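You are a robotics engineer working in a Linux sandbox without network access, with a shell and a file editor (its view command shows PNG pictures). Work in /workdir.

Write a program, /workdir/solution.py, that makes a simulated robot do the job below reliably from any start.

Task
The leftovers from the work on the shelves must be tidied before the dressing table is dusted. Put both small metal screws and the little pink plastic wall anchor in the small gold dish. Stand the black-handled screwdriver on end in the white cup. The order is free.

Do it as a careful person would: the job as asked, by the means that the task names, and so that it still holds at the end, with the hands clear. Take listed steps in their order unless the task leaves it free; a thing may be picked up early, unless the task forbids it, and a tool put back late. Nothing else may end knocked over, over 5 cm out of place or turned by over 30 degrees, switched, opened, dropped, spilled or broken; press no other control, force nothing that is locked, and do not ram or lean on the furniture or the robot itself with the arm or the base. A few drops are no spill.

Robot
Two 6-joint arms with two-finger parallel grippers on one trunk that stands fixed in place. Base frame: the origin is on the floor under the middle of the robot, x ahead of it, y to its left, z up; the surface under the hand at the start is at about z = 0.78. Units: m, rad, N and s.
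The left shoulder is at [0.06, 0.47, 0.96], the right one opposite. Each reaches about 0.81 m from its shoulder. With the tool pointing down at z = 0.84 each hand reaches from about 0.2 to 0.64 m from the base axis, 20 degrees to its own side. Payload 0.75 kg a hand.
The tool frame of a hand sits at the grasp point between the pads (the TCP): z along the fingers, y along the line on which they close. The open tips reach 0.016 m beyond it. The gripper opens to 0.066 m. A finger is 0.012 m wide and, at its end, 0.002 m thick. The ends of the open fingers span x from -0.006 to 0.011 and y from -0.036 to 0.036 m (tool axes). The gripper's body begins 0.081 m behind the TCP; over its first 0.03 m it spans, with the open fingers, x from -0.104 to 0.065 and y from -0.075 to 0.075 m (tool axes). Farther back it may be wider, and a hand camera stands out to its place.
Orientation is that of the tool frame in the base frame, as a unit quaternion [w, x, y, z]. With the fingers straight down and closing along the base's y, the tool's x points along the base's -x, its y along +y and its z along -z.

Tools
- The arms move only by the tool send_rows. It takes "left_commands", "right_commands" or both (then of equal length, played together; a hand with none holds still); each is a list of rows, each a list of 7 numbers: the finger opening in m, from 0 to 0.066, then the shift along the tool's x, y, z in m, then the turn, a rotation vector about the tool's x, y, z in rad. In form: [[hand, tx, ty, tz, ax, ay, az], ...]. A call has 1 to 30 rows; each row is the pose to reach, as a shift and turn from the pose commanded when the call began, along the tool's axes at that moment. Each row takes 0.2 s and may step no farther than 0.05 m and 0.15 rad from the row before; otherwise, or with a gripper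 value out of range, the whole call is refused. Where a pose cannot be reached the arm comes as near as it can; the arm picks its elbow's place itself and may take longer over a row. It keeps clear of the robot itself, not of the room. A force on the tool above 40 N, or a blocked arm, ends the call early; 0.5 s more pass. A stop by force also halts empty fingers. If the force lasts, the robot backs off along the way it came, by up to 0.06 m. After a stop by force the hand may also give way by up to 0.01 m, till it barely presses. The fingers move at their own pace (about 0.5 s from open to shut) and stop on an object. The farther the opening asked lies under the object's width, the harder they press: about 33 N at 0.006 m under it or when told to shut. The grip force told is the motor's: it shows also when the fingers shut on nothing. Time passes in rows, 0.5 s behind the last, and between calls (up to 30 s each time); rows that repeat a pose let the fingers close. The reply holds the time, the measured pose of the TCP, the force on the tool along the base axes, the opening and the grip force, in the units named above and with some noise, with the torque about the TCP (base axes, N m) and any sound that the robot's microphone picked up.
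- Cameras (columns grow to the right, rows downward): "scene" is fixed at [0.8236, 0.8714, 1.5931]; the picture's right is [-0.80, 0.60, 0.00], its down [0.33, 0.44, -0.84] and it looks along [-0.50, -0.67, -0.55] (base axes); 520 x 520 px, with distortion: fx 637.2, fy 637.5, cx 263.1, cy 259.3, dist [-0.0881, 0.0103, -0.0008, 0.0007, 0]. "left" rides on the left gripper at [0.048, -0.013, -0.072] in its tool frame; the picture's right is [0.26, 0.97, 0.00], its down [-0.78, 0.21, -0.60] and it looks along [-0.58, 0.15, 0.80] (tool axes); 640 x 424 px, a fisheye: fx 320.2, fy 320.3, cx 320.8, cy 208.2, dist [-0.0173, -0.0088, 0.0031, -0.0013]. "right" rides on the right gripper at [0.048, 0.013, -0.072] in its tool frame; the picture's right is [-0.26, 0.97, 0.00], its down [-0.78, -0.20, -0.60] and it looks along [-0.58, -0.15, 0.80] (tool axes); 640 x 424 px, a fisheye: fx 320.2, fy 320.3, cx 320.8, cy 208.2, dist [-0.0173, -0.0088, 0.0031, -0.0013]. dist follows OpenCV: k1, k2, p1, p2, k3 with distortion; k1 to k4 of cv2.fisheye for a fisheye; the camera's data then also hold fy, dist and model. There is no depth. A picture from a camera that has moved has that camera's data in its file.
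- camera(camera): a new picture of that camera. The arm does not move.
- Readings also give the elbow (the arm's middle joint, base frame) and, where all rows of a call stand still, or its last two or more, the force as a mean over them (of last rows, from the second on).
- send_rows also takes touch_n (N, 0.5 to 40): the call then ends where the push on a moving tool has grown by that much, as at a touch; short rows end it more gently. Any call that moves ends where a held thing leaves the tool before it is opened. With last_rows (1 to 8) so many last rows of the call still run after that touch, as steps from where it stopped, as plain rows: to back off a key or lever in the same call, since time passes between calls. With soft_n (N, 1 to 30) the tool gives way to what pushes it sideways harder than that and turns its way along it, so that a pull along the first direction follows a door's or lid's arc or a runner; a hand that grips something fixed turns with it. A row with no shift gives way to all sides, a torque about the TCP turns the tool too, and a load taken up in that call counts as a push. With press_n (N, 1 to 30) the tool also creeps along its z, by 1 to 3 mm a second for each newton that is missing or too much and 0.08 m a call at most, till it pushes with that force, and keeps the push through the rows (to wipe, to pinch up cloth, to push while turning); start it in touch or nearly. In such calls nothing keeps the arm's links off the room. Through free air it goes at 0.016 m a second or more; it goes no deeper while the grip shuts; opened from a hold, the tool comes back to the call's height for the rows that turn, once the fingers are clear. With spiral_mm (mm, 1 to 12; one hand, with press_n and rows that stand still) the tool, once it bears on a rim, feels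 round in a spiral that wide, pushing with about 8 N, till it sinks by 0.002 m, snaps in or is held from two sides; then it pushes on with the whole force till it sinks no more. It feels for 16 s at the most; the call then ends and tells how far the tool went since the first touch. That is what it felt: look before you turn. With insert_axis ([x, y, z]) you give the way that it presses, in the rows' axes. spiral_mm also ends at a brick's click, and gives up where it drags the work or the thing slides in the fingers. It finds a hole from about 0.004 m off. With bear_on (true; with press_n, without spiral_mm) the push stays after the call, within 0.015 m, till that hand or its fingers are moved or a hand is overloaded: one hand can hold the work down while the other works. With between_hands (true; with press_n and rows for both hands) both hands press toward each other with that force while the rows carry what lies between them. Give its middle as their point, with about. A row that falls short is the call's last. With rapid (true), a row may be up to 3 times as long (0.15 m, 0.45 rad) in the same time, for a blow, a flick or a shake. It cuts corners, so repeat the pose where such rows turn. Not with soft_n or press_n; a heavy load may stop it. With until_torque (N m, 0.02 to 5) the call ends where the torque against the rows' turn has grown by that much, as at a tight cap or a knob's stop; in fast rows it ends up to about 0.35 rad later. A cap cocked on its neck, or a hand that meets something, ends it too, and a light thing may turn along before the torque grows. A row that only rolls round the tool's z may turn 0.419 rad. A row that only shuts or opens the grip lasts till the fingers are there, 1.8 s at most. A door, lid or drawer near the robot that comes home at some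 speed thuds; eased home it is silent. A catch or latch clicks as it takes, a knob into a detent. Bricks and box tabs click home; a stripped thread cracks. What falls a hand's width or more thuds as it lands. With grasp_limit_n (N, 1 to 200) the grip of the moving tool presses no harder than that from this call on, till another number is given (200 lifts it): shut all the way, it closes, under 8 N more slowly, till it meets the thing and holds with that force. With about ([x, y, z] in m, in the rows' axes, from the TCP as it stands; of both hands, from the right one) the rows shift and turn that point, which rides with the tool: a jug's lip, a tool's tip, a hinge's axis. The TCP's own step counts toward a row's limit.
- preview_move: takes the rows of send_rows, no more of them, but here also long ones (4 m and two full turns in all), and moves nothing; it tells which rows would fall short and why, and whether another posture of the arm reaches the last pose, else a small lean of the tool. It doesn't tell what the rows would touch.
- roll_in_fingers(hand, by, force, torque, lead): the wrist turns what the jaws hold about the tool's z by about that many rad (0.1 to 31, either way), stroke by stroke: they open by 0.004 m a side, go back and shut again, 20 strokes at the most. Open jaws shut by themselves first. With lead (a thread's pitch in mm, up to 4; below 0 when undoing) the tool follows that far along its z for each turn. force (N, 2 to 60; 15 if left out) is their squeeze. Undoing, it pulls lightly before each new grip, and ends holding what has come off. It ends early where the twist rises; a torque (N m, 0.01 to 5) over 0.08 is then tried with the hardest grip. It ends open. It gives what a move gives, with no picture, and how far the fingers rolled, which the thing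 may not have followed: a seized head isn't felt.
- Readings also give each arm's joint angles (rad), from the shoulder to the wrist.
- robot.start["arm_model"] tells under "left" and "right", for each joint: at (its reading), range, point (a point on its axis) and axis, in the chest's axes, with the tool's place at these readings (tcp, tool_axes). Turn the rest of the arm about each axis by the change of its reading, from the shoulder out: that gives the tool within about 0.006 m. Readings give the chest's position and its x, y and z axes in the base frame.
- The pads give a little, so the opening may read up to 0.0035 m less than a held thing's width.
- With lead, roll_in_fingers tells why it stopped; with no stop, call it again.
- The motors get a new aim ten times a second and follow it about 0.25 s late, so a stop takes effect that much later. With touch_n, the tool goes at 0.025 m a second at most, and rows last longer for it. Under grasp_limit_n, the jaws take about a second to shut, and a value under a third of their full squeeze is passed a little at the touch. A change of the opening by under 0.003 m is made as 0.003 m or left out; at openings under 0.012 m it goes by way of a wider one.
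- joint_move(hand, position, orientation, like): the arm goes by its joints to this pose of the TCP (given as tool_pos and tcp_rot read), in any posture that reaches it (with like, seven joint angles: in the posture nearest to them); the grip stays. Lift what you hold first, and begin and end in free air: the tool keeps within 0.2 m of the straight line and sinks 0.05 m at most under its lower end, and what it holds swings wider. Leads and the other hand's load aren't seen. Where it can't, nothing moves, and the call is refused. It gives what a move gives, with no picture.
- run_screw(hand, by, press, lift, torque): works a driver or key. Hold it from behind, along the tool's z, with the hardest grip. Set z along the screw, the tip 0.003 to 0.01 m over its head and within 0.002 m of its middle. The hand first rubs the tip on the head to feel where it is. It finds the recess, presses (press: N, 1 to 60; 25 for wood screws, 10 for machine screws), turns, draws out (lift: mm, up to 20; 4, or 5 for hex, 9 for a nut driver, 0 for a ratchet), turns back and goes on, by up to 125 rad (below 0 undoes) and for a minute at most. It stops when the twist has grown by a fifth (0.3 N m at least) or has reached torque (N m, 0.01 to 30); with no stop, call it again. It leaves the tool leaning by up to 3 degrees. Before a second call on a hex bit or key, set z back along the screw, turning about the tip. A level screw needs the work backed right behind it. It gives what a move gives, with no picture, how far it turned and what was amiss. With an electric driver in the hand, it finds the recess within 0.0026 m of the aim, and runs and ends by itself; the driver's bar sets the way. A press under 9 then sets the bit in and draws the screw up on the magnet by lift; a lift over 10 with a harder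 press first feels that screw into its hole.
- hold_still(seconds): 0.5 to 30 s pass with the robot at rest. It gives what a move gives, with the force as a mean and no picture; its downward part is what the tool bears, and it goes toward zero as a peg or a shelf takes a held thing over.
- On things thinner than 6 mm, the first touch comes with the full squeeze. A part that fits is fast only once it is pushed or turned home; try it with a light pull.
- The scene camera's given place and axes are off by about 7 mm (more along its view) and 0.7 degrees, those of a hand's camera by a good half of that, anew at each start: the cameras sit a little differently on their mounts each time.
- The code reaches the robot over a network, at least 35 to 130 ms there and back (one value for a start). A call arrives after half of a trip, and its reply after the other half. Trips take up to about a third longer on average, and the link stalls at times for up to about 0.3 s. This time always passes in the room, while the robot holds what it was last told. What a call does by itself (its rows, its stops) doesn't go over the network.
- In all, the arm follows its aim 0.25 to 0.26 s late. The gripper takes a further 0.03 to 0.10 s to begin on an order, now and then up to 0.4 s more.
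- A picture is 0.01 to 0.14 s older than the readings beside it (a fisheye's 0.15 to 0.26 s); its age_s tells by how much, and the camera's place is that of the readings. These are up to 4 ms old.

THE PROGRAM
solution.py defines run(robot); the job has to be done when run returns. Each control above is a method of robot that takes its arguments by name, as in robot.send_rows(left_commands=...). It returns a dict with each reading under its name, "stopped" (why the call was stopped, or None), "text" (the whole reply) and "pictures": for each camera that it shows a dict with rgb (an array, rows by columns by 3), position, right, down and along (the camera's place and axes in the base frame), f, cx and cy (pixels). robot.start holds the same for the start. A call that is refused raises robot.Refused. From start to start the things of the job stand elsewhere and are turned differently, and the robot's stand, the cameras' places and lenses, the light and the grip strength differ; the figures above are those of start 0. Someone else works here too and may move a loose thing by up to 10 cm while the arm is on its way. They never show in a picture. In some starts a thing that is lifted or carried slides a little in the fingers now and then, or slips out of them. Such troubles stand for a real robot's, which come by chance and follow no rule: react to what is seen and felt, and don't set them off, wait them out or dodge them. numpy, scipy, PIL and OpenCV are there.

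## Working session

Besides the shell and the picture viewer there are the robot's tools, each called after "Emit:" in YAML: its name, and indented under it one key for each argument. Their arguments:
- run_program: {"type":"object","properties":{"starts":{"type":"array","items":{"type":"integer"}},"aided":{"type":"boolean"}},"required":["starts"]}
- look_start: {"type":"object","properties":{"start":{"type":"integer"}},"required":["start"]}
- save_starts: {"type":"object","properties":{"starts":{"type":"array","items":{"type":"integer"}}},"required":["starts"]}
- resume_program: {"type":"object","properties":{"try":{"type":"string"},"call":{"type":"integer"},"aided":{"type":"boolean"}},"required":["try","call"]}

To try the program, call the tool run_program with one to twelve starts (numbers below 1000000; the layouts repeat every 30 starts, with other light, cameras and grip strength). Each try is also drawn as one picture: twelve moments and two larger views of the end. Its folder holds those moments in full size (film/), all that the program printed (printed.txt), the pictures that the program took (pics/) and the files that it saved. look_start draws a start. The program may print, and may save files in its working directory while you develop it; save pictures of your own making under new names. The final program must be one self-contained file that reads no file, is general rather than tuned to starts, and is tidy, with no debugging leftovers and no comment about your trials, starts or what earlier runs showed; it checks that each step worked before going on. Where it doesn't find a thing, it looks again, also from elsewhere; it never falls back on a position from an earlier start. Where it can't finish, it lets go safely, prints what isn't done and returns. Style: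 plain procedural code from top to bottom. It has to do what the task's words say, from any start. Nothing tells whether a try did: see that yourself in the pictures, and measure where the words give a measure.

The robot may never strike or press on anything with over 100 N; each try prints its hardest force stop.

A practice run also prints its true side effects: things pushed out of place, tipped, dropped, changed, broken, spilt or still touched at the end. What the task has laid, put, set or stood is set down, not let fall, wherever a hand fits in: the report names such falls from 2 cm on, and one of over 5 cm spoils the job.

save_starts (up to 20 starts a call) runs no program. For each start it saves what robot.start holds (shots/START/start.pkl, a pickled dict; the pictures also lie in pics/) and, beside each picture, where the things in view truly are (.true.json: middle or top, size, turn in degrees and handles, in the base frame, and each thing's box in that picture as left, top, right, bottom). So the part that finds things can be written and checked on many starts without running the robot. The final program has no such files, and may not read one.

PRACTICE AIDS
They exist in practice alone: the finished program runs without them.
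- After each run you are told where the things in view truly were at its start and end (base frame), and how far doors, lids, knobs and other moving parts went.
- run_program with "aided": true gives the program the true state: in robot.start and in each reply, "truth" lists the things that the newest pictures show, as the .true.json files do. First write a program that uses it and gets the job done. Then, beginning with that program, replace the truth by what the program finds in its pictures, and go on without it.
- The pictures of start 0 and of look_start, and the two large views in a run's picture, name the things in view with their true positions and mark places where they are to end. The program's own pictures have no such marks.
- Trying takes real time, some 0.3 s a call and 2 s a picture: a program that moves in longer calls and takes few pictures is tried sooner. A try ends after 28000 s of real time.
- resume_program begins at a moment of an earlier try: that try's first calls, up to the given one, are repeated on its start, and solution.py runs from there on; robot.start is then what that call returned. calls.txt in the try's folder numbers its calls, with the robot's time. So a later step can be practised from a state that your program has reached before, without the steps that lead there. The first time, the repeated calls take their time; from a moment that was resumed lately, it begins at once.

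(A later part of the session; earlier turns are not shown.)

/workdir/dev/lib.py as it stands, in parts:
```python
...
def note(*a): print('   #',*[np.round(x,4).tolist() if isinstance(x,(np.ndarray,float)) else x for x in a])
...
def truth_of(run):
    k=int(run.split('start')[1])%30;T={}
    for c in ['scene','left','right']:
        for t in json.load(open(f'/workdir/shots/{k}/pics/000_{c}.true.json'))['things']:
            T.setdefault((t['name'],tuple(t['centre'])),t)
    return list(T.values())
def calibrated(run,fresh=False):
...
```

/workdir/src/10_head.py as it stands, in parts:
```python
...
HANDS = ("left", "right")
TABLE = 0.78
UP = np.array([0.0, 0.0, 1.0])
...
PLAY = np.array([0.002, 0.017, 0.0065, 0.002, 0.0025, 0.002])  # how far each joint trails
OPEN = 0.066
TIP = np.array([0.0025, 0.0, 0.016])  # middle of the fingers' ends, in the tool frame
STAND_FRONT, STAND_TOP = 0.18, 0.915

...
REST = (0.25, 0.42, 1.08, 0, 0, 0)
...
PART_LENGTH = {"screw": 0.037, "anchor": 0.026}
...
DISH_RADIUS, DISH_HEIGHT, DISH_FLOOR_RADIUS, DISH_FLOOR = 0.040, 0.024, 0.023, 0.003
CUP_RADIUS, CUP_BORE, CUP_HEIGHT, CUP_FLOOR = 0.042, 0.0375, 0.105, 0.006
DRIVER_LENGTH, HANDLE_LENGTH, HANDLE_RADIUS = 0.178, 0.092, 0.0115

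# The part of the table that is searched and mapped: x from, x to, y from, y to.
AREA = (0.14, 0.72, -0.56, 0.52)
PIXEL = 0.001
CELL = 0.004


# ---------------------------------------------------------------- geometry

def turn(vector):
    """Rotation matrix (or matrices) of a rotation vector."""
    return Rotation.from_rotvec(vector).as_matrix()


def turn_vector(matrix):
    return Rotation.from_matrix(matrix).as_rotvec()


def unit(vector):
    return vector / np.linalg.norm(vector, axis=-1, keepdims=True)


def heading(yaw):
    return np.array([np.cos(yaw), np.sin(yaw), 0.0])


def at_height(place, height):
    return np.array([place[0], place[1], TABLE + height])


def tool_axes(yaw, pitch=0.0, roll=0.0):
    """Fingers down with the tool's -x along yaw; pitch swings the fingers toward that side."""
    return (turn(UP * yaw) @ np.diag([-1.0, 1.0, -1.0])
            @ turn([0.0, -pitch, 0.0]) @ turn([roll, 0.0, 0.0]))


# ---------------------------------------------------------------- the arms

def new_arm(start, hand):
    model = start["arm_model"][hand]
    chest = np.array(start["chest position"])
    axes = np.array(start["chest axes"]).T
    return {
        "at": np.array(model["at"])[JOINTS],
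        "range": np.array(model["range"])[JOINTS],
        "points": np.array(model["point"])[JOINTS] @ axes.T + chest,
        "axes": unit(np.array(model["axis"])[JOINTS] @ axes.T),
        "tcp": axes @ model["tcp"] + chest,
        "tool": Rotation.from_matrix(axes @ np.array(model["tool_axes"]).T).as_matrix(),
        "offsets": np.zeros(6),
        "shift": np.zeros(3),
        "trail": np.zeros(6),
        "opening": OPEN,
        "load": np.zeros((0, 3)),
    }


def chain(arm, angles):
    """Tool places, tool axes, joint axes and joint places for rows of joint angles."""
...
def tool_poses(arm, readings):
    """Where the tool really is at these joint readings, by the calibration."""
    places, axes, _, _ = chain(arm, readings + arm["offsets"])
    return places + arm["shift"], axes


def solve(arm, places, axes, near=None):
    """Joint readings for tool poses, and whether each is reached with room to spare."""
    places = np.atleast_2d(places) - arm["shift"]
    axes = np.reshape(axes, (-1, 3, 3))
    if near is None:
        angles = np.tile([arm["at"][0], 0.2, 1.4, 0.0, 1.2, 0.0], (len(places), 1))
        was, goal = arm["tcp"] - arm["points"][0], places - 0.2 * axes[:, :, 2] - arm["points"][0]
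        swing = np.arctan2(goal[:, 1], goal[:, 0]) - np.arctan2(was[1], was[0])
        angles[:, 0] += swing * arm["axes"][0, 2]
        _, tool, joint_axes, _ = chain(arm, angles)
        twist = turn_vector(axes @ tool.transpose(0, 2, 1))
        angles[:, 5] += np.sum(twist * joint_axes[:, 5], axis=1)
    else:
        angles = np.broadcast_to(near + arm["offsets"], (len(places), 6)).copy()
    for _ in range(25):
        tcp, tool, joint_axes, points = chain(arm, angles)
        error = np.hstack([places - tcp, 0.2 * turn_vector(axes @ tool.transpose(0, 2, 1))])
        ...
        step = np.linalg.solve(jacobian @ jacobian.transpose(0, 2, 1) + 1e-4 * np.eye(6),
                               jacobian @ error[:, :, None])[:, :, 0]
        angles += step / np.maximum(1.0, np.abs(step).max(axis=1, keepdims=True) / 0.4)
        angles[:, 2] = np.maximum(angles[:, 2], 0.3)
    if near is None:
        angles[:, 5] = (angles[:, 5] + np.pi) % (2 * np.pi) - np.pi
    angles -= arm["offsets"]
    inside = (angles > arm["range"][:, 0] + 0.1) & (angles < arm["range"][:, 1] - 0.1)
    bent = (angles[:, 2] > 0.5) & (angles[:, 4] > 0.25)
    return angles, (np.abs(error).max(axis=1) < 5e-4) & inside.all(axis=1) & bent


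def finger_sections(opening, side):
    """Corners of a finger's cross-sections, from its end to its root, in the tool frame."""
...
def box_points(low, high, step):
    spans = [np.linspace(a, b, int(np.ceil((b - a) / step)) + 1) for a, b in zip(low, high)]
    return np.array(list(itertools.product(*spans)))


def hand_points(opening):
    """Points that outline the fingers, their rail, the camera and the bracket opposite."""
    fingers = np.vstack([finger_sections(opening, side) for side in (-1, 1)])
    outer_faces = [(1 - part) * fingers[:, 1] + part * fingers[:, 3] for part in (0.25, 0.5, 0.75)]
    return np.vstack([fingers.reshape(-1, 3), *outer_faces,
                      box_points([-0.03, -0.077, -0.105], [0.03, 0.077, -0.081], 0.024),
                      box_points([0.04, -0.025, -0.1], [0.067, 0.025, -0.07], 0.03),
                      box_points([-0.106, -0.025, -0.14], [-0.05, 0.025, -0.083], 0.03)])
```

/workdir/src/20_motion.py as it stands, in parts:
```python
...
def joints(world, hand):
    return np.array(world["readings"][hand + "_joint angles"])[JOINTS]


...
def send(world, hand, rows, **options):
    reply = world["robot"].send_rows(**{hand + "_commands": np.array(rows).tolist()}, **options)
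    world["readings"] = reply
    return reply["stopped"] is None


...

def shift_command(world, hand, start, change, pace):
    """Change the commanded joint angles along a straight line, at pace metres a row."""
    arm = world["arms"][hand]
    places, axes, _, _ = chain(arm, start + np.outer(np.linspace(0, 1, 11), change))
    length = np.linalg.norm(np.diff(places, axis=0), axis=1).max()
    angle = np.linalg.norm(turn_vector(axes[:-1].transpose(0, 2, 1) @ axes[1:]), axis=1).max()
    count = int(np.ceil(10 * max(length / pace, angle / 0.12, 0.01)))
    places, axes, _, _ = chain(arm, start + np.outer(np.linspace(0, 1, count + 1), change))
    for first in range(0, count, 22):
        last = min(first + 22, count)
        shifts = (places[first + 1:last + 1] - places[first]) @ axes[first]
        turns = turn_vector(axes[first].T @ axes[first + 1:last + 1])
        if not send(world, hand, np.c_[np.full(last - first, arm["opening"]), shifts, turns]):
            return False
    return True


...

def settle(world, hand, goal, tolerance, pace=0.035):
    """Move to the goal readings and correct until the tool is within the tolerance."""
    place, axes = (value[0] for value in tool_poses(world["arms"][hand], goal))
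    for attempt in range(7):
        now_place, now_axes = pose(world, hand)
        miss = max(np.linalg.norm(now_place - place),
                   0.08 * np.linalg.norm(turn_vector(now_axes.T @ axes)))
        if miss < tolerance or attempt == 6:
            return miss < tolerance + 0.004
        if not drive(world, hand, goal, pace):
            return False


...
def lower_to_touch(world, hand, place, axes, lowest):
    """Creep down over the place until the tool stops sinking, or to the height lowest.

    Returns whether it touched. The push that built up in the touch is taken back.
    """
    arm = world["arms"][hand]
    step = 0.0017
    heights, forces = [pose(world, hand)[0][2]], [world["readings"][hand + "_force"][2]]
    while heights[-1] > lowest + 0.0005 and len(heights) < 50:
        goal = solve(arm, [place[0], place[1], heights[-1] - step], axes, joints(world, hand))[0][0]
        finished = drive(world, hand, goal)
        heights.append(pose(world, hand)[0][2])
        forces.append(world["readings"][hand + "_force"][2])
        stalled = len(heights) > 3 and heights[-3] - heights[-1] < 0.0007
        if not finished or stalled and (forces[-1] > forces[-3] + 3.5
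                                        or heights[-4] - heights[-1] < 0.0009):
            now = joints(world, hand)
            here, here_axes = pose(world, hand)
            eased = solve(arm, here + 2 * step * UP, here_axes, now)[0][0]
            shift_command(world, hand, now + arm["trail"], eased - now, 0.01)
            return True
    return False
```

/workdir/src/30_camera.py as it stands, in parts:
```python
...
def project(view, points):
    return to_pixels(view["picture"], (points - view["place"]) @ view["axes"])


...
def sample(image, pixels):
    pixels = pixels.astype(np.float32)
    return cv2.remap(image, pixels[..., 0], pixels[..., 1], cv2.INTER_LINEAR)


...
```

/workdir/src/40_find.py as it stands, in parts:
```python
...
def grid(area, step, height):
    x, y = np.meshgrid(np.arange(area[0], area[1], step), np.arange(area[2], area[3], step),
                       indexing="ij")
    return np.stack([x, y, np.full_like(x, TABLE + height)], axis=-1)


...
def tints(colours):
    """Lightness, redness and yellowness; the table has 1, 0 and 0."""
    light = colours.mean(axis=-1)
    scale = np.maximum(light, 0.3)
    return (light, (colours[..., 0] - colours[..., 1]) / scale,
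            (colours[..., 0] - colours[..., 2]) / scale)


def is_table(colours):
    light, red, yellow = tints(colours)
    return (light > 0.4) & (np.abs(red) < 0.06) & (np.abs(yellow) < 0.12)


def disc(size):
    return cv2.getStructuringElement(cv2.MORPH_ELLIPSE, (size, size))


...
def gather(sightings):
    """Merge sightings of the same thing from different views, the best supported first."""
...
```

View /workdir/view/m.png

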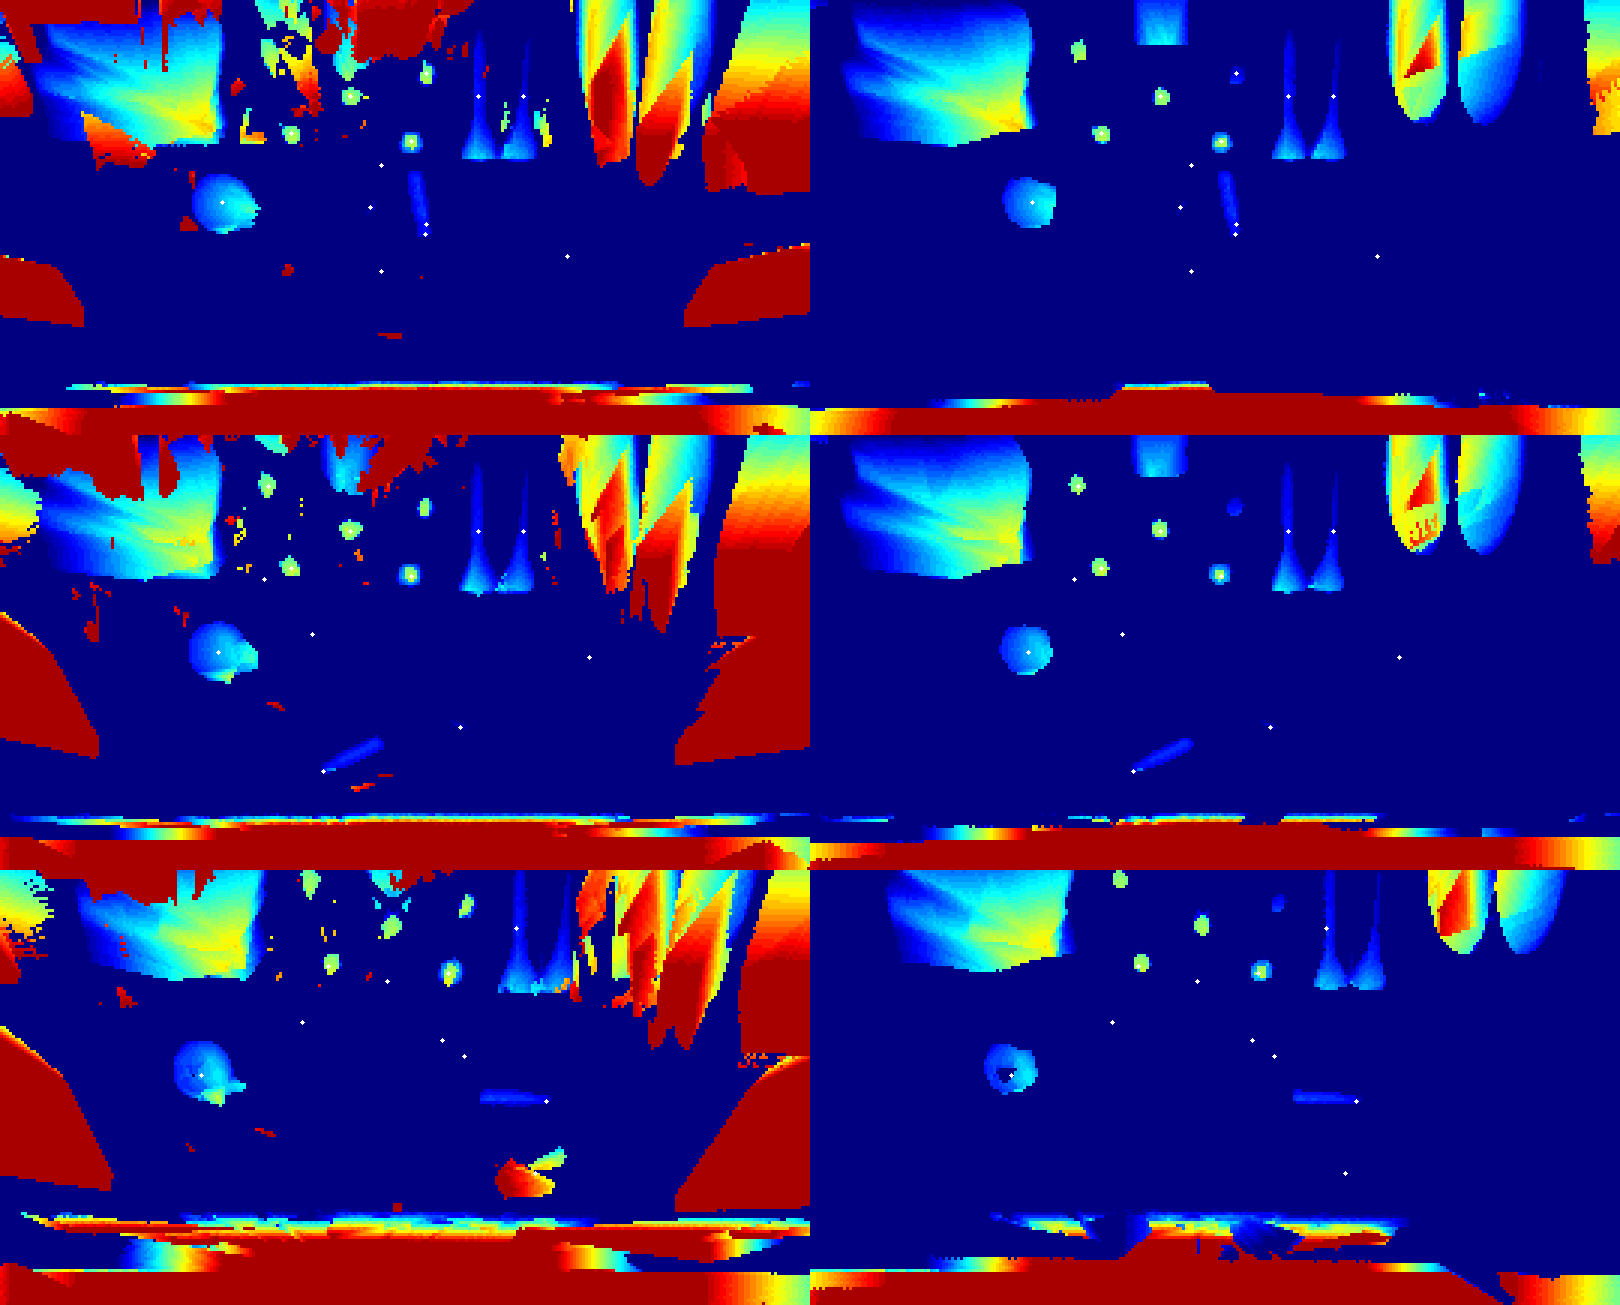

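```bash
cd /workdir && python - <<'E'
s=open('src/10_head.py').read()
s=s.replace('''    if near is None:
        angles[:, 5] = (angles[:, 5] + np.pi) % (2 * np.pi) - np.pi
''','''    if near is None:
        flipped = angles[:, 4] < 0
        angles[flipped, 3:] = angles[flipped, 3:] * [1, -1, 1] + [np.pi, 0, np.pi]
        angles[:, 3:] = (angles[:, 3:] + np.pi) % (2 * np.pi) - np.pi
''')
s=s.replace('''    bent = (angles[:, 2] > 0.5) & (angles[:, 4] > 0.25)
''','''    bent = (angles[:, 2] > 0.45) & (angles[:, 4] > 0.3) & (np.abs(angles[:, 3]) < 2.0)
''')
s=s.replace('''    """Fingers down with the tool's -x along yaw; pitch swings the fingers toward that side."""
    return (turn(UP * yaw) @ np.diag([-1.0, 1.0, -1.0])
            @ turn([0.0, -pitch, 0.0]) @ turn([roll, 0.0, 0.0]))
''','''    """Fingers down with the tool's -x along yaw; pitch swings the fingers toward that side."""
    angles = np.stack(np.broadcast_arrays(yaw, np.pi - pitch, roll), axis=-1)
    return Rotation.from_euler("ZYX", angles).as_matrix()


def combinations(*choices):
    """One array for each list of choices, which together hold every combination."""
    return np.array(list(itertools.product(*choices)), float).T
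''')
s=s.replace('''    return np.array([np.cos(yaw), np.sin(yaw), 0.0])
''','''    return np.stack([np.cos(yaw), np.sin(yaw), 0.0 * yaw], axis=-1)
''')
s=s.replace('''    return np.array(list(itertools.product(*spans)))
''','''    return combinations(*spans).T
''')
s=s.replace('''        "load": np.zeros((0, 3)),
''','''        "load": NO_LOAD,
''')
s=s.replace('''STAND_FRONT, STAND_TOP''','''NO_LOAD = np.zeros((0, 3))
STAND_FRONT, STAND_TOP''')
s=s[:s.index('def hand_points')]+'''def finger_points(opening):
    sections = np.vstack([finger_sections(opening, side) for side in (-1, 1)])
    faces = [(1 - part) * sections[:, 1] + part * sections[:, 3] for part in (0.25, 0.5, 0.75)]
    return np.vstack([sections.reshape(-1, 3), *faces])


def body_points():
    """Points that outline the fingers' rail, the camera, the bracket opposite and the wrist."""
    return np.vstack([box_points([-0.03, -0.077, -0.081], [0.03, 0.077, -0.081], 0.016),
                      box_points([-0.03, -0.077, -0.105], [0.03, 0.077, -0.105], 0.031),
                      box_points([0.04, -0.025, -0.1], [0.067, 0.025, -0.07], 0.03),
                      box_points([-0.106, -0.025, -0.14], [-0.05, 0.025, -0.083], 0.029),
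                      box_points([-0.04, -0.04, -0.2], [0.04, 0.04, -0.13], 0.04)])
'''
open('src/10_head.py','w').write(s)

s=open('src/20_motion.py').read()
a=s.index('def shift_command');b=s.index('def settle')
s=s[:a]+'''def shift_command(world, hand, lead, way, pace):
    """Change the commanded joint angles by lead at once, then by way at pace metres a row."""
    arm = world["arms"][hand]
    start = joints(world, hand) + arm["trail"]
    places, axes, _, _ = chain(arm, start + np.outer(np.linspace(0, 1, 11), way))
    length = np.linalg.norm(np.diff(places, axis=0), axis=1).max()
    angle = np.linalg.norm(turn_vector(axes[:-1].transpose(0, 2, 1) @ axes[1:]), axis=1).max()
    count = int(np.ceil(10 * max(length / pace, angle / 0.12, 0.01)))
    path = np.vstack([start, start + lead + np.outer(np.linspace(0, 1, count + 1), way)])
    places, axes, _, _ = chain(arm, path)
    for first in range(0, len(path) - 1, 24):
        rows = slice(first + 1, first + 25)
        shifts = (places[rows] - places[first]) @ axes[first]
        turns = turn_vector(axes[first].T @ axes[rows])
        if not send(world, hand, np.c_[np.full(len(shifts), arm["opening"]), shifts, turns]):
            return False
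    return True


def drive(world, hand, goal, pace=0.035):
    """One move to the goal readings. Each joint is led by the play that friction gives it."""
    arm = world["arms"][hand]
    before = joints(world, hand)
    way = np.where(np.abs(goal - before) > 0.0012, goal - before, 0.0)
    trail = np.where(way == 0, arm["trail"], np.sign(way) * PLAY)
    finished = shift_command(world, hand, trail - arm["trail"], way, pace)
    moved = joints(world, hand) - before
    arm["trail"] = np.where(np.abs(moved) > 0.0025, np.sign(moved) * PLAY,
                            np.clip(trail + way - moved, -PLAY, PLAY))
    return finished


'''+s[b:]
s=s.replace('shift_command(world, hand, now + arm["trail"], eased - now, 0.01)','shift_command(world, hand, 0.0, eased - now, 0.01)')
s=s.replace('''        if miss < tolerance or attempt == 6:
''','''        if miss < tolerance or attempt == 6:
            note("settled", hand, attempt, miss * 1000)
''')
s=s.replace('''            now = joints(world, hand)
            here,''','''            note("touch", np.diff(heights) * 1000, np.array(forces))
            now = joints(world, hand)
            here,''')
open('src/20_motion.py','w').write(s)
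E
cat > src/50_map.py <<'E'


# ---------------------------------------------------------------- what stands in the way

def carve(views):
    """Height of what stands on each cell: the column through which the views see no table."""
    heights = np.arange(1, 36) * CELL
    points = np.stack([grid(AREA, CELL, height) for height in heights], axis=2)
    clear, blocked = np.zeros((2, *points.shape[:3]))
    for view in views:
        colours = cv2.GaussianBlur(view["colours"], (0, 0), 1.0)
        light, _, yellow = tints(colours)
        table = is_table(colours)
        flat = np.dstack([table, table | (light > 0.25) & (yellow < -0.1), view["usable"] > 0])
        flat = cv2.morphologyEx(flat.astype(np.float32), cv2.MORPH_OPEN, disc(5))
        found = sample(flat, project(view, points).reshape(len(points), -1, 2))
        found = found.reshape(points.shape) > 0.5
        seen = found[..., 2] & (unit(view["place"] - points)[..., 2] > 0.3)
        through = np.where(heights > CLOTH_HEIGHT, found[..., 1], found[..., 0])
        clear += seen & through
        blocked += seen & ~through
    solid = ndimage.grey_closing(clear <= 0.2 * blocked, size=(1, 1, 9), mode="nearest")
    tops = np.cumprod(solid, axis=2).sum(axis=2) * CELL
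    table_edge = np.argmax((tops == 0).mean(axis=1) > 0.8)
    tops[:table_edge + 10] = 0.0
    tops[-3:] = heights[-1]
    return tops


def cell_of(points):
    return np.moveaxis((points - [AREA[0], AREA[2], TABLE]) / CELL, -1, 0)


def top_at(world, points):
    return ndimage.map_coordinates(world["tops"], cell_of(points)[:2], order=0, mode="nearest")


def map_clutter(world):
    """Take the things of the job out of the carved heights; measure the room round the rest."""
    cells = grid(AREA, CELL, 2 * CELL)
    for thing in world["things"]:
        world["tops"][distance_to(thing, cells) < 0.007] = 0.0
    tops = world["tops"] = world["tops"] * ndimage.binary_opening(world["tops"], np.ones((2, 2)))
    solid = (np.arange(60) * CELL <= tops[..., None]) & (tops[..., None] > 0)
    world["room"] = ndimage.distance_transform_edt(~solid, sampling=CELL) - CELL


def distance_to_line(points, first, last):
    way = last - first
    along = np.clip((points - first) @ way / (way @ way), 0, 1)
    return np.linalg.norm(points - first - along[..., None] * way, axis=-1)


def distance_to_corner(beside, above):
    return np.hypot(np.maximum(beside, 0), np.maximum(above, 0)) + np.minimum(
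        np.maximum(beside, above), 0)


def distance_to(thing, points):
    kind, place, way = thing["kind"], thing["place"], heading(thing["yaw"])
    if kind in PART_LENGTH:
        half = way * (PART_LENGTH[kind] / 2 - 0.002)
        return distance_to_line(points, place - half, place + half) - 0.004
    if kind == "driver":
        return np.minimum(distance_to_line(points, place - 0.038 * way, place + 0.038 * way) - 0.013,
                          distance_to_line(points, place, place + DRIVER_AHEAD * way) - 0.006)
    beside = np.linalg.norm(points[..., :2] - place[:2], axis=-1)
    above = points[..., 2] - place[2]
    distance = distance_to_corner(beside - (DISH_RADIUS if kind == "dish" else CUP_RADIUS), above)
    if thing.get("holds_driver"):
        distance = np.minimum(distance, distance_to_corner(beside - 0.075, np.abs(above - 0.04) - 0.04))
    return distance


def room_at(world, points, ignored=()):
    """Distance from points to the clutter, the robot's stand and the things of the job."""
    room = ndimage.map_coordinates(world["room"], cell_of(points), order=1, mode="nearest")
    room = np.minimum(room, distance_to_corner(points[..., 0] - STAND_FRONT,
                                               points[..., 2] - STAND_TOP))
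    for thing in world["things"]:
        if not any(thing is other for other in ignored):
            room = np.minimum(room, distance_to(thing, points))
    return room


def clearance(world, hand, readings, opening, ignored=(), over_table=True):
    """The least room round the hand, its load and the forearm, for each row of readings.

    Unless over_table is set, the fingers and their load may touch the table.
    """
    arm = world["arms"][hand]
    places, axes, _, points = chain(arm, readings + arm["offsets"])
    body = body_points()
    outline = np.vstack([body, finger_points(opening), arm["load"]])
    outline = outline @ axes.transpose(0, 2, 1) + (places + arm["shift"])[:, None]
    forearm = np.linspace(points[:, 3], points[:, 4], 6, axis=1)
    lowest = outline[:, :None if over_table else len(body), 2].min(axis=1)
    return np.min([room_at(world, outline, ignored).min(axis=1), lowest - TABLE,
                   room_at(world, forearm).min(axis=1) - 0.035], axis=0)
E
cat > src/60_plan.py <<'E'


# ---------------------------------------------------------------- planning moves

def raised(arm, readings, height):
    """Readings with the tool lifted straight up to a height, or None where that is too far."""
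    places, axes = tool_poses(arm, readings)
    rise = max(TABLE + height - places[0, 2], 0.0)
    inward = unit((arm["points"][0] - places[0]) * [1, 1, 0])
    for pull in (0.0, 0.1, 0.25, 0.5):
        found, reached = solve(arm, places + rise * (UP + pull * inward), axes, readings)
        if reached[0] or rise == 0:
            return found[0]


def plan_route(world, hand, goal, opening, lowest):
    """The lowest way up, across and down to the goal readings that keeps clear of everything."""
    arm, now = world["arms"][hand], joints(world, hand)
    ends = clearance(world, hand, np.array([now, goal]), opening)
    best, best_spare = None, -0.012
    for height in np.arange(lowest, 0.33, 0.02):
        stops = [now, raised(arm, now, height), raised(arm, goal, height), goal]
        if stops[1] is None or stops[2] is None:
            continue
        spare = []
        for first, last, need in zip(stops, stops[1:], (ends[0] - 0.003, MARGIN, ends[1] - 0.003)):
            steps = np.linspace(first, last, int(np.abs(last - first).max() / 0.03) + 2)
            spare.append(clearance(world, hand, steps, opening).min() - min(need, MARGIN))
        if min(spare) > best_spare:
            best, best_spare = stops[1:], min(spare)
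        if best_spare >= 0:
            break
    note("route", hand, height, best_spare, ends)
    return best


def travel(world, hand, goal, opening=None, tolerance=0.004):
    """Go to the goal readings: low with a load, and above everything with an empty hand."""
    arm = world["arms"][hand]
    widest = max(opening or 0.0, world["readings"][hand + "_width"])
    route = plan_route(world, hand, goal, widest, 0.05 if len(arm["load"]) else 0.14)
    if route is None:
        return False
    up, over, goal = route
    if np.abs(up - joints(world, hand)).max() > 0.002 and not drive(world, hand, up, 0.02):
        return False
    if opening is not None:
        arm["opening"] = opening
    if np.abs(goal - over).max() > 0.002 and not settle(world, hand, over, 0.005):
        return False
    return settle(world, hand, goal, tolerance, 0.02 if np.abs(goal - over).max() > 0.002 else 0.035)


def listed_pose(world, hand, entry):
    side = 1 if hand == "left" else -1
    x, y, z, yaw, pitch, roll = entry
    axes = tool_axes(*np.radians([side * yaw, pitch, side * roll]))
    return solve(world["arms"][hand], [x, side * y, z], axes)[0][0]


def other(hand):
    return HANDS[hand == "left"]


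def rest(world, hand):
    goal = listed_pose(world, hand, REST)
    return np.abs(goal - joints(world, hand)).max() < 0.08 or travel(world, hand, goal, OPEN, 0.03)


def best_choice(world, hand, stages, axes, costs, opening, ignored, least, wanted):
    """Choose among ways to pass a few tool places (the stages) with fixed tool axes.

    Returns the index and the readings at each stage of the cheapest way that is within reach
    and has the least room asked; less room than wanted adds to the cost. Else None.
    """
    arm = world["arms"][hand]
    readings, reached = solve(arm, stages[0], axes)
    index, readings = np.flatnonzero(reached), readings[None, reached]
    for places in stages[1:]:
        if len(index):
            more, reached = solve(arm, places[index], axes[index], readings[-1])
            index, readings = index[reached], np.vstack([readings, more[None]])[:, reached]
    if not len(index):
        return None
    turning = np.abs(readings[0] - joints(world, hand)).max(axis=1)
    strain = np.maximum(0.8 - readings[:, :, 2:5:2].min(axis=(0, 2)), 0) / 0.35
    costs = costs[index] + 0.2 * turning + strain ** 2
    best, best_cost = None, np.inf
    for batch in np.array_split(np.argsort(costs), len(costs) // 60 + 1):
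        if costs[batch[0]] > best_cost:
            break
        room = np.min([clearance(world, hand, stage[batch], opening, ignored, over_table=False)
                       for stage in readings], axis=0)
        total = costs[batch] + 8 * (np.maximum(wanted - room, 0) / (wanted - least)) ** 2
        total[room < least] = np.inf
        if total.min() < best_cost:
            best, best_cost = batch[total.argmin()], total.min()
            best_room = room[total.argmin()]
    note("choice", hand, len(index), best_cost, None if best is None else best_room)
    return None if best is None else (index[best], readings[:, best])


def resting_on(spots, axes, points, middle):
    """Tool places that put the tool's point middle over the spots and the lowest point on them."""
    places = spots - axes @ middle
    places[..., 2] = spots[..., 2] - (axes[..., 2, :] @ points.T).min(axis=-1)
    return places


# ---------------------------------------------------------------- planning grasps and set-downs

def grasp_poses(thing, skew, pitch, roll, along, opening):
    """Tool poses with the open fingertips on the table at either side of the thing."""
    axes = tool_axes(thing["yaw"] + skew, pitch, roll)
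    spots = at_height(thing["place"], 0.0) + np.multiply.outer(along, heading(thing["yaw"]))
    depth = 0.008 if thing["kind"] == "driver" else 0.001
    return resting_on(spots, axes, finger_points(opening), TIP - depth * UP), axes


def plan_grasp(world, hand, thing, least):
    """The grasp's skew, pitch, roll, place along the thing and opening, and where to hover."""
    if thing["kind"] == "driver":
        opening = 0.042
        flip, skew, pitch, roll, along = combinations(
            (0, 180), (0, -6, 6), range(-30, 41, 5), (0, -5, 5, -9, 9), (-0.012, -0.004, -0.02))
        tipward = np.where(flip, -pitch, pitch)
        costs = (((tipward - 30) / 20) ** 2 + flip / 60 + (skew / 3) ** 2 + (roll / 7) ** 2
                 + 60 * np.abs(along + 0.012))
    else:
        opening = 0.021
        flip, skew, pitch, roll, along = combinations(
            (0, 180), (0, -10, 10, -20, 20, -30, 30), range(-32, 49, 8), (0, -5, 5), (0, -0.005, 0.005))
        costs = (pitch / 22) ** 2 + (skew / 14) ** 2 + (roll / 4) ** 2 + 150 * np.abs(along)
    grasps = np.array([*np.radians([flip + skew, pitch, roll]), along])
    places, axes = grasp_poses(thing, *grasps, opening)
    stages = [places - back * axes[:, :, 2] for back in (HOVER, 0.6 * HOVER, 0.3 * HOVER, 0.0)]
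    choice = best_choice(world, hand, stages, axes, costs, opening, [thing], least, 0.016)
    if choice:
        note("grasp", hand, thing["kind"], np.degrees(grasps[:3, choice[0]]), along[choice[0]])
        return (*grasps[:, choice[0]], opening), choice[1][0]


def load_way(arm):
    """The way along the held thing, in the tool frame; for the screwdriver, toward its tip."""
    return unit(arm["load"][-1] - arm["load"][0])


def plan_dish(world, hand, dish):
    """Where to hover, and the tool's place relative to the dish and its axes to let go."""
    arm = world["arms"][hand]
    way = load_way(arm)
    yaw, pitch, slot = combinations(np.radians(range(0, 360, 15)), np.radians(range(-24, 25, 6)),
                                    (-0.011, 0.0, 0.011))
    axes = tool_axes(yaw, pitch)
    spots = slot[:, None] * heading(yaw + np.pi / 2)
    costs = (np.arcsin(axes[:, 2] @ way) / 0.2) ** 2 + (pitch / 0.4) ** 2 + (slot == 0)
    for first, last in dish["contents"]:
        parts = spots[:, None] + np.linspace(-0.015, 0.015, 5)[:, None] * heading(yaw)[:, None]
        costs += 300 * np.maximum(0.02 - distance_to_line(parts, first, last).min(axis=1), 0)
    gap = 0.006 if dish["contents"] else 0.002
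    offsets = resting_on(spots + UP * (DISH_FLOOR - DISH_HEIGHT + gap), axes,
                         np.vstack([finger_points(0.0), arm["load"]]), arm["load"].mean(axis=0))
    stages = [dish["place"] + offsets - back * axes[:, :, 2] for back in (0.046, 0.02, 0.0)]
    choice = best_choice(world, hand, stages, axes, costs, 0.016, [dish], 0.002, 0.02)
    if choice:
        note("dish plan", np.degrees([yaw[choice[0]], pitch[choice[0]]]), slot[choice[0]])
        return choice[1][0], offsets[choice[0]], axes[choice[0]]


def plan_cup(world, hand, cup):
    """Where to wait, and the tool's places relative to the cup above it and at its floor.

    The screwdriver goes in leaning away from the hand, nearly as it will stand.
    """
    arm = world["arms"][hand]
    way, tip = load_way(arm), arm["load"][-1]
    yaw, lean = combinations(np.radians(range(0, 360, 10)), np.radians((20, 15, 10, 5)))
    side = -np.sign(way[0])
    axes = tool_axes(yaw, side * (np.pi / 2 - lean - np.arcsin(way[2])))
    away = side * heading(yaw)
    depth = CUP_HEIGHT - CUP_FLOOR
    above = 0.035 * UP - axes @ tip
    below = -away * (0.6 * depth * np.tan(lean))[:, None] - depth * UP - axes @ tip
    stages = [cup["place"] + offset for offset in (above, (above + below) / 2, below,
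                                                   below - 0.05 * axes[:, :, 2])]
    costs = (np.radians(20) - lean) / 0.1
    rim_room = distance_to(cup, stages[2][:, None] + body_points() @ axes.transpose(0, 2, 1))
    costs[rim_room.min(axis=1) < 0.008] = np.inf
    choice = best_choice(world, hand, stages, axes, costs, 0.05, [cup], 0.004, 0.03)
    if choice:
        note("cup plan", np.degrees([yaw[choice[0]], lean[choice[0]]]), choice[1][2])
        return choice[1][0], above[choice[0]], below[choice[0]], axes[choice[0]]


def plan_free_spot(world, hand, receiver):
    """Where to hover and the tool pose to lay the load on a free spot, handy for the receiver."""
    arm = world["arms"][hand]
    way = load_way(arm)
    x, y, yaw = combinations(np.arange(0.3, 0.5, 0.03), np.arange(-0.3, 0.31, 0.04),
                             np.radians(range(0, 360, 30)))
    axes = tool_axes(yaw, -np.sign(way[0]) * np.arcsin(way[2]))
    spots = np.c_[x, y, np.full_like(x, TABLE)]
    places = resting_on(spots, axes, finger_points(0.0), TIP)
    wrists = spots - 0.08 * axes @ way - world["arms"][receiver]["points"][0]
    costs = 40 * np.abs(np.linalg.norm(wrists[:, :2], axis=1) - 0.42)
    choice = best_choice(world, hand, [places + 0.04 * UP, places], axes, costs, 0.045, [], 0.003, 0.04)
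    if choice:
        return choice[1][0], places[choice[0]], axes[choice[0]]


def plan_view(world, hand, place, distance, avoided=()):
    """Readings from which the place shows above the fingertips, other than the ways avoided."""
    arm = world["arms"][hand]
    yaw, pitch, roll = combinations(np.radians(range(0, 360, 20)), np.radians(range(-30, 31, 15)),
                                    np.radians((-20, 0, 20)))
    axes = tool_axes(yaw, pitch, roll)
    sight = axes @ unit(np.array([-0.24, 0.0, 1.0]))
    costs = 8 * (1 + sight[:, 2])
    for view in avoided:
        costs += 6 * np.maximum(axes[:, :, 0] @ view["axes"] @ arm["camera_axes"][0], 0)
    places = place - distance * sight - axes @ arm["camera_place"]
    choice = best_choice(world, hand, [places], axes, costs, OPEN, [], MARGIN, 2 * MARGIN)
    if choice:
        return choice[1][0]
E
python - <<'E'
s=open('/workdir/src/10_head.py').read()
s=s.replace('''DRIVER_LENGTH, HANDLE_LENGTH, HANDLE_RADIUS = 0.178, 0.092, 0.0115
''','''HANDLE_LENGTH, HANDLE_RADIUS = 0.092, 0.0115
DRIVER_AHEAD = 0.132  # from the middle of the handle to the tip
CLOTH_HEIGHT = 0.022
''')
s=s.replace('''CELL = 0.004
''','''CELL = 0.004
MARGIN = 0.02  # room kept while travelling
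HOVER = 0.06  # how far short of a grasp the hand takes its last look
''')
open('/workdir/src/10_head.py','w').write(s)
E
cat > dev/off6.py <<'E'
exec(open('/workdir/dev/lib.py').read())
assert np.allclose(tool_axes(0.3,0.2,0.1),turn(UP*0.3)@np.diag([-1.,1,-1])@turn([0,-0.2,0])@turn([0.1,0,0]))
ims=[]
for run in sys.argv[1:]:
    w,V,L=calibrated(run);T=truth_of(run);t=time.time();print(run)
    w['tops']=carve(V[:16])
    th=gather([o for v in V[:16] for f in(see_parts,see_driver,see_dish,see_cup) for o in f(v)])
    w['things']=[o for k,n in dict(screw=2,anchor=1,driver=1,dish=1,cup=1).items() for o in [x for x in th if x['kind']==k and x['place'][0]<0.62][:n]]
    map_clutter(w);print(time.time()-t)
    im=cv2.resize(cv2.applyColorMap((w['tops']*1750).astype(np.uint8)[::-1,::-1],cv2.COLORMAP_JET),None,fx=2,fy=2,interpolation=0);ims.append(im)
    for o in w['things'][:4]:
        t=time.time();h='right' if o['kind']=='driver' else 'left'
        g=plan_grasp(w,h,o,0.001)
        if g is None: print('  NONE',o['kind'],o['place']*1000);g=plan_grasp(w,other(h),o,0.001);continue
        p,R=grasp_poses(o,*g[0]);way=heading(o['yaw'])
        line=o['place']+np.outer(np.linspace(-0.046,0.132,12) if h=='right' else np.linspace(-0.018,0.018,4),way)
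        w['arms'][h]['load']=(line-p)@R*[1,0,1];keep=w['things'];w['things']=[x for x in keep if x is not o]
        keep[4]['contents']=[]
        r=plan_cup(w,h,keep[5]) if h=='right' else plan_dish(w,h,keep[4])
        if r is None: print('  NO DELIVERY')
        w['things']=keep;w['arms'][h]['load']=NO_LOAD
while len(ims)%3: ims.append(0*ims[0])
cv2.imwrite('view/m.png',np.vstack([np.hstack(ims[i:i+3]) for i in range(0,len(ims),3)]))
E
time python dev/off6.py 006_start14 $(cd runs; ls -d 007*) | sed 's/# choice/\n&/' | tr -d '\n' | sed 's/# choice/\n&/g; s/00._start/\n&/g; s/  */ /g' | grep -v '^ *$'
```

```text
006_start149.615170240402222 
# choice left 374 1.2682 0.013 # grasp left screw [0.0, 16.0, 0.0] 0.0 
# choice left 607 0.6017 0.0566 # dish plan [15.0, 12.0] -0.011 
# choice left 1125 0.2892 0.0337 # grasp left screw [0.0, 0.0, 0.0] 0.0 
# choice left 610 0.2061 0.0542 # dish plan [30.0, 0.0] 0.011 
# choice left 613 0.4046 0.0293 # grasp left anchor [0.0, 8.0, 0.0] 0.0 
# choice left 608 0.2953 0.0685 # dish plan [0.0, 6.0] 0.011 
# choice right 704 4.4047 0.013 # grasp right driver [0.0, -5.0, 0.0] -0.004 NO DELIVERY
007_start309.339114665985107 
# choice left 991 0.2848 0.0183 # grasp left screw [0.0, 0.0, 0.0] 0.0 
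# choice left 594 0.1701 0.0511 # dish plan [330.0, 0.0] -0.011 
# choice left 799 0.2763 0.0235 # grasp left screw [0.0, -8.0, 0.0] 0.0 
# choice left 594 0.2702 0.0761 # dish plan [30.0, -6.0] 0.011 
# choice left 744 1.426 0.014 # grasp left anchor [-10.0, 16.0, 0.0] 0.0 
# choice left 594 0.6773 0.0548 # dish plan [45.0, 12.0] -0.011 
# choice right 551 3.281 0.0223 # grasp right driver [0.0, 5.0, 5.0] -0.012 
# choice right 1 inf None NO DELIVERY
007_start359.77715015411377 
# choice left 688 3.822 0.012 # grasp left screw [-10.0, 24.0, 0.0] -0.005 
# choice left 602 1.1649 0.0684 # dish plan [30.0, 18.0] -0.011 
# choice left 1158 0.264 0.0158 # grasp left screw [0.0, 0.0, 0.0] 0.0 
# choice left 601 0.1974 0.0676 # dish plan [30.0, 0.0] 0.011 
# choice left 388 0.9257 0.0521 # grasp left anchor [180.0, 16.0, 0.0] 0.0 
# choice left 601 0.6054 0.0739 # dish plan [15.0, 12.0] -0.011 
# choice right 893 0.3338 0.0447 # grasp right driver [0.0, 30.0, 0.0] -0.012 
# choice right 50 inf None NO DELIVERY
007_start3610.014906167984009 
# choice left 705 2.6345 0.0098 # grasp left screw [-10.0, 16.0, 0.0] 0.0 
# choice left 606 0.5974 0.0344 # dish plan [30.0, 12.0] -0.011 
# choice left 1272 0.2491 0.0351 # grasp left screw [0.0, 0.0, 0.0] 0.0 
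# choice left 609 0.2026 0.0412 # dish plan [45.0, 0.0] 0.011 
# choice left 926 0.2664 0.0397 # grasp left anchor [0.0, 0.0, 0.0] 0.0 
# choice left 609 0.2026 0.0412 # dish plan [45.0, 0.0] 0.011 
# choice right 1340 0.3265 0.0273 # grasp right driver [0.0, 30.0, 0.0] -0.012 
# choice right 45 inf None NO DELIVERY
007_start559.47782015800476 
# choice left 38 6.3958 0.0276 # grasp left screw [-20.0, 40.0, 0.0] -0.005 
# choice left 616 3.3287 0.0633 # dish plan [30.0, 24.0] -0.011 
# choice left 643 0.4046 0.033 # grasp left screw [0.0, 8.0, 0.0] 0.0 
# choice left 616 0.2908 0.0843 # dish plan [0.0, 6.0] 0.011 
# choice left 77 4.2102 0.0276 # grasp left anchor [-10.0, 40.0, 0.0] 0.0 
# choice left 616 3.3269 0.0622 # dish plan [30.0, 24.0] -0.011 
# choice right 1291 0.4511 0.0206 # grasp right driver [0.0, 30.0, 0.0] -0.012 
# choice right 52 inf None NO DELIVERY
007_start579.074322938919067 
# choice left 508 0.7772 0.0157 # grasp left screw [0.0, 8.0, 0.0] 0.0 
# choice left 599 0.2829 0.0295 # dish plan [0.0, 6.0] -0.011 
# choice left 977 0.2747 0.0175 # grasp left screw [0.0, 0.0, 0.0] 0.0 
# choice left 599 0.1787 0.0433 # dish plan [0.0, 0.0] 0.011 
# choice left 1357 2.8562 0.0085 # grasp left anchor [-10.0, 8.0, 0.0] 0.0 
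# choice left 599 0.2829 0.0295 # dish plan [0.0, 6.0] -0.011 
# choice right 1111 0.4944 0.0354 # grasp right driver [0.0, 25.0, 0.0] -0.012 
# choice right 37 inf None NO DELIVERY
007_start599.989717960357666 
# choice left 624 0.4357 0.0252 # grasp left screw [0.0, 8.0, 0.0] 0.0 
# choice left 570 0.4897 0.0571 # dish plan [75.0, 6.0] -0.011 
# choice left 1006 0.3061 0.0383 # grasp left screw [180.0, 0.0, 0.0] 0.0 
# choice left 569 0.3022 0.0652 # dish plan [30.0, 0.0] -0.011 
# choice left 965 0.266 0.0187 # grasp left anchor [0.0, 0.0, 0.0] 0.0 
# choice left 569 0.3022 0.0652 # dish plan [30.0, 0.0] -0.011 
# choice right 965 0.5962 0.0285 # grasp right driver [0.0, 20.0, 0.0] -0.012 
# choice right 29 inf None NO DELIVERY
real	1m17.371s
user	1m16.775s
sys	0m3.568s
```

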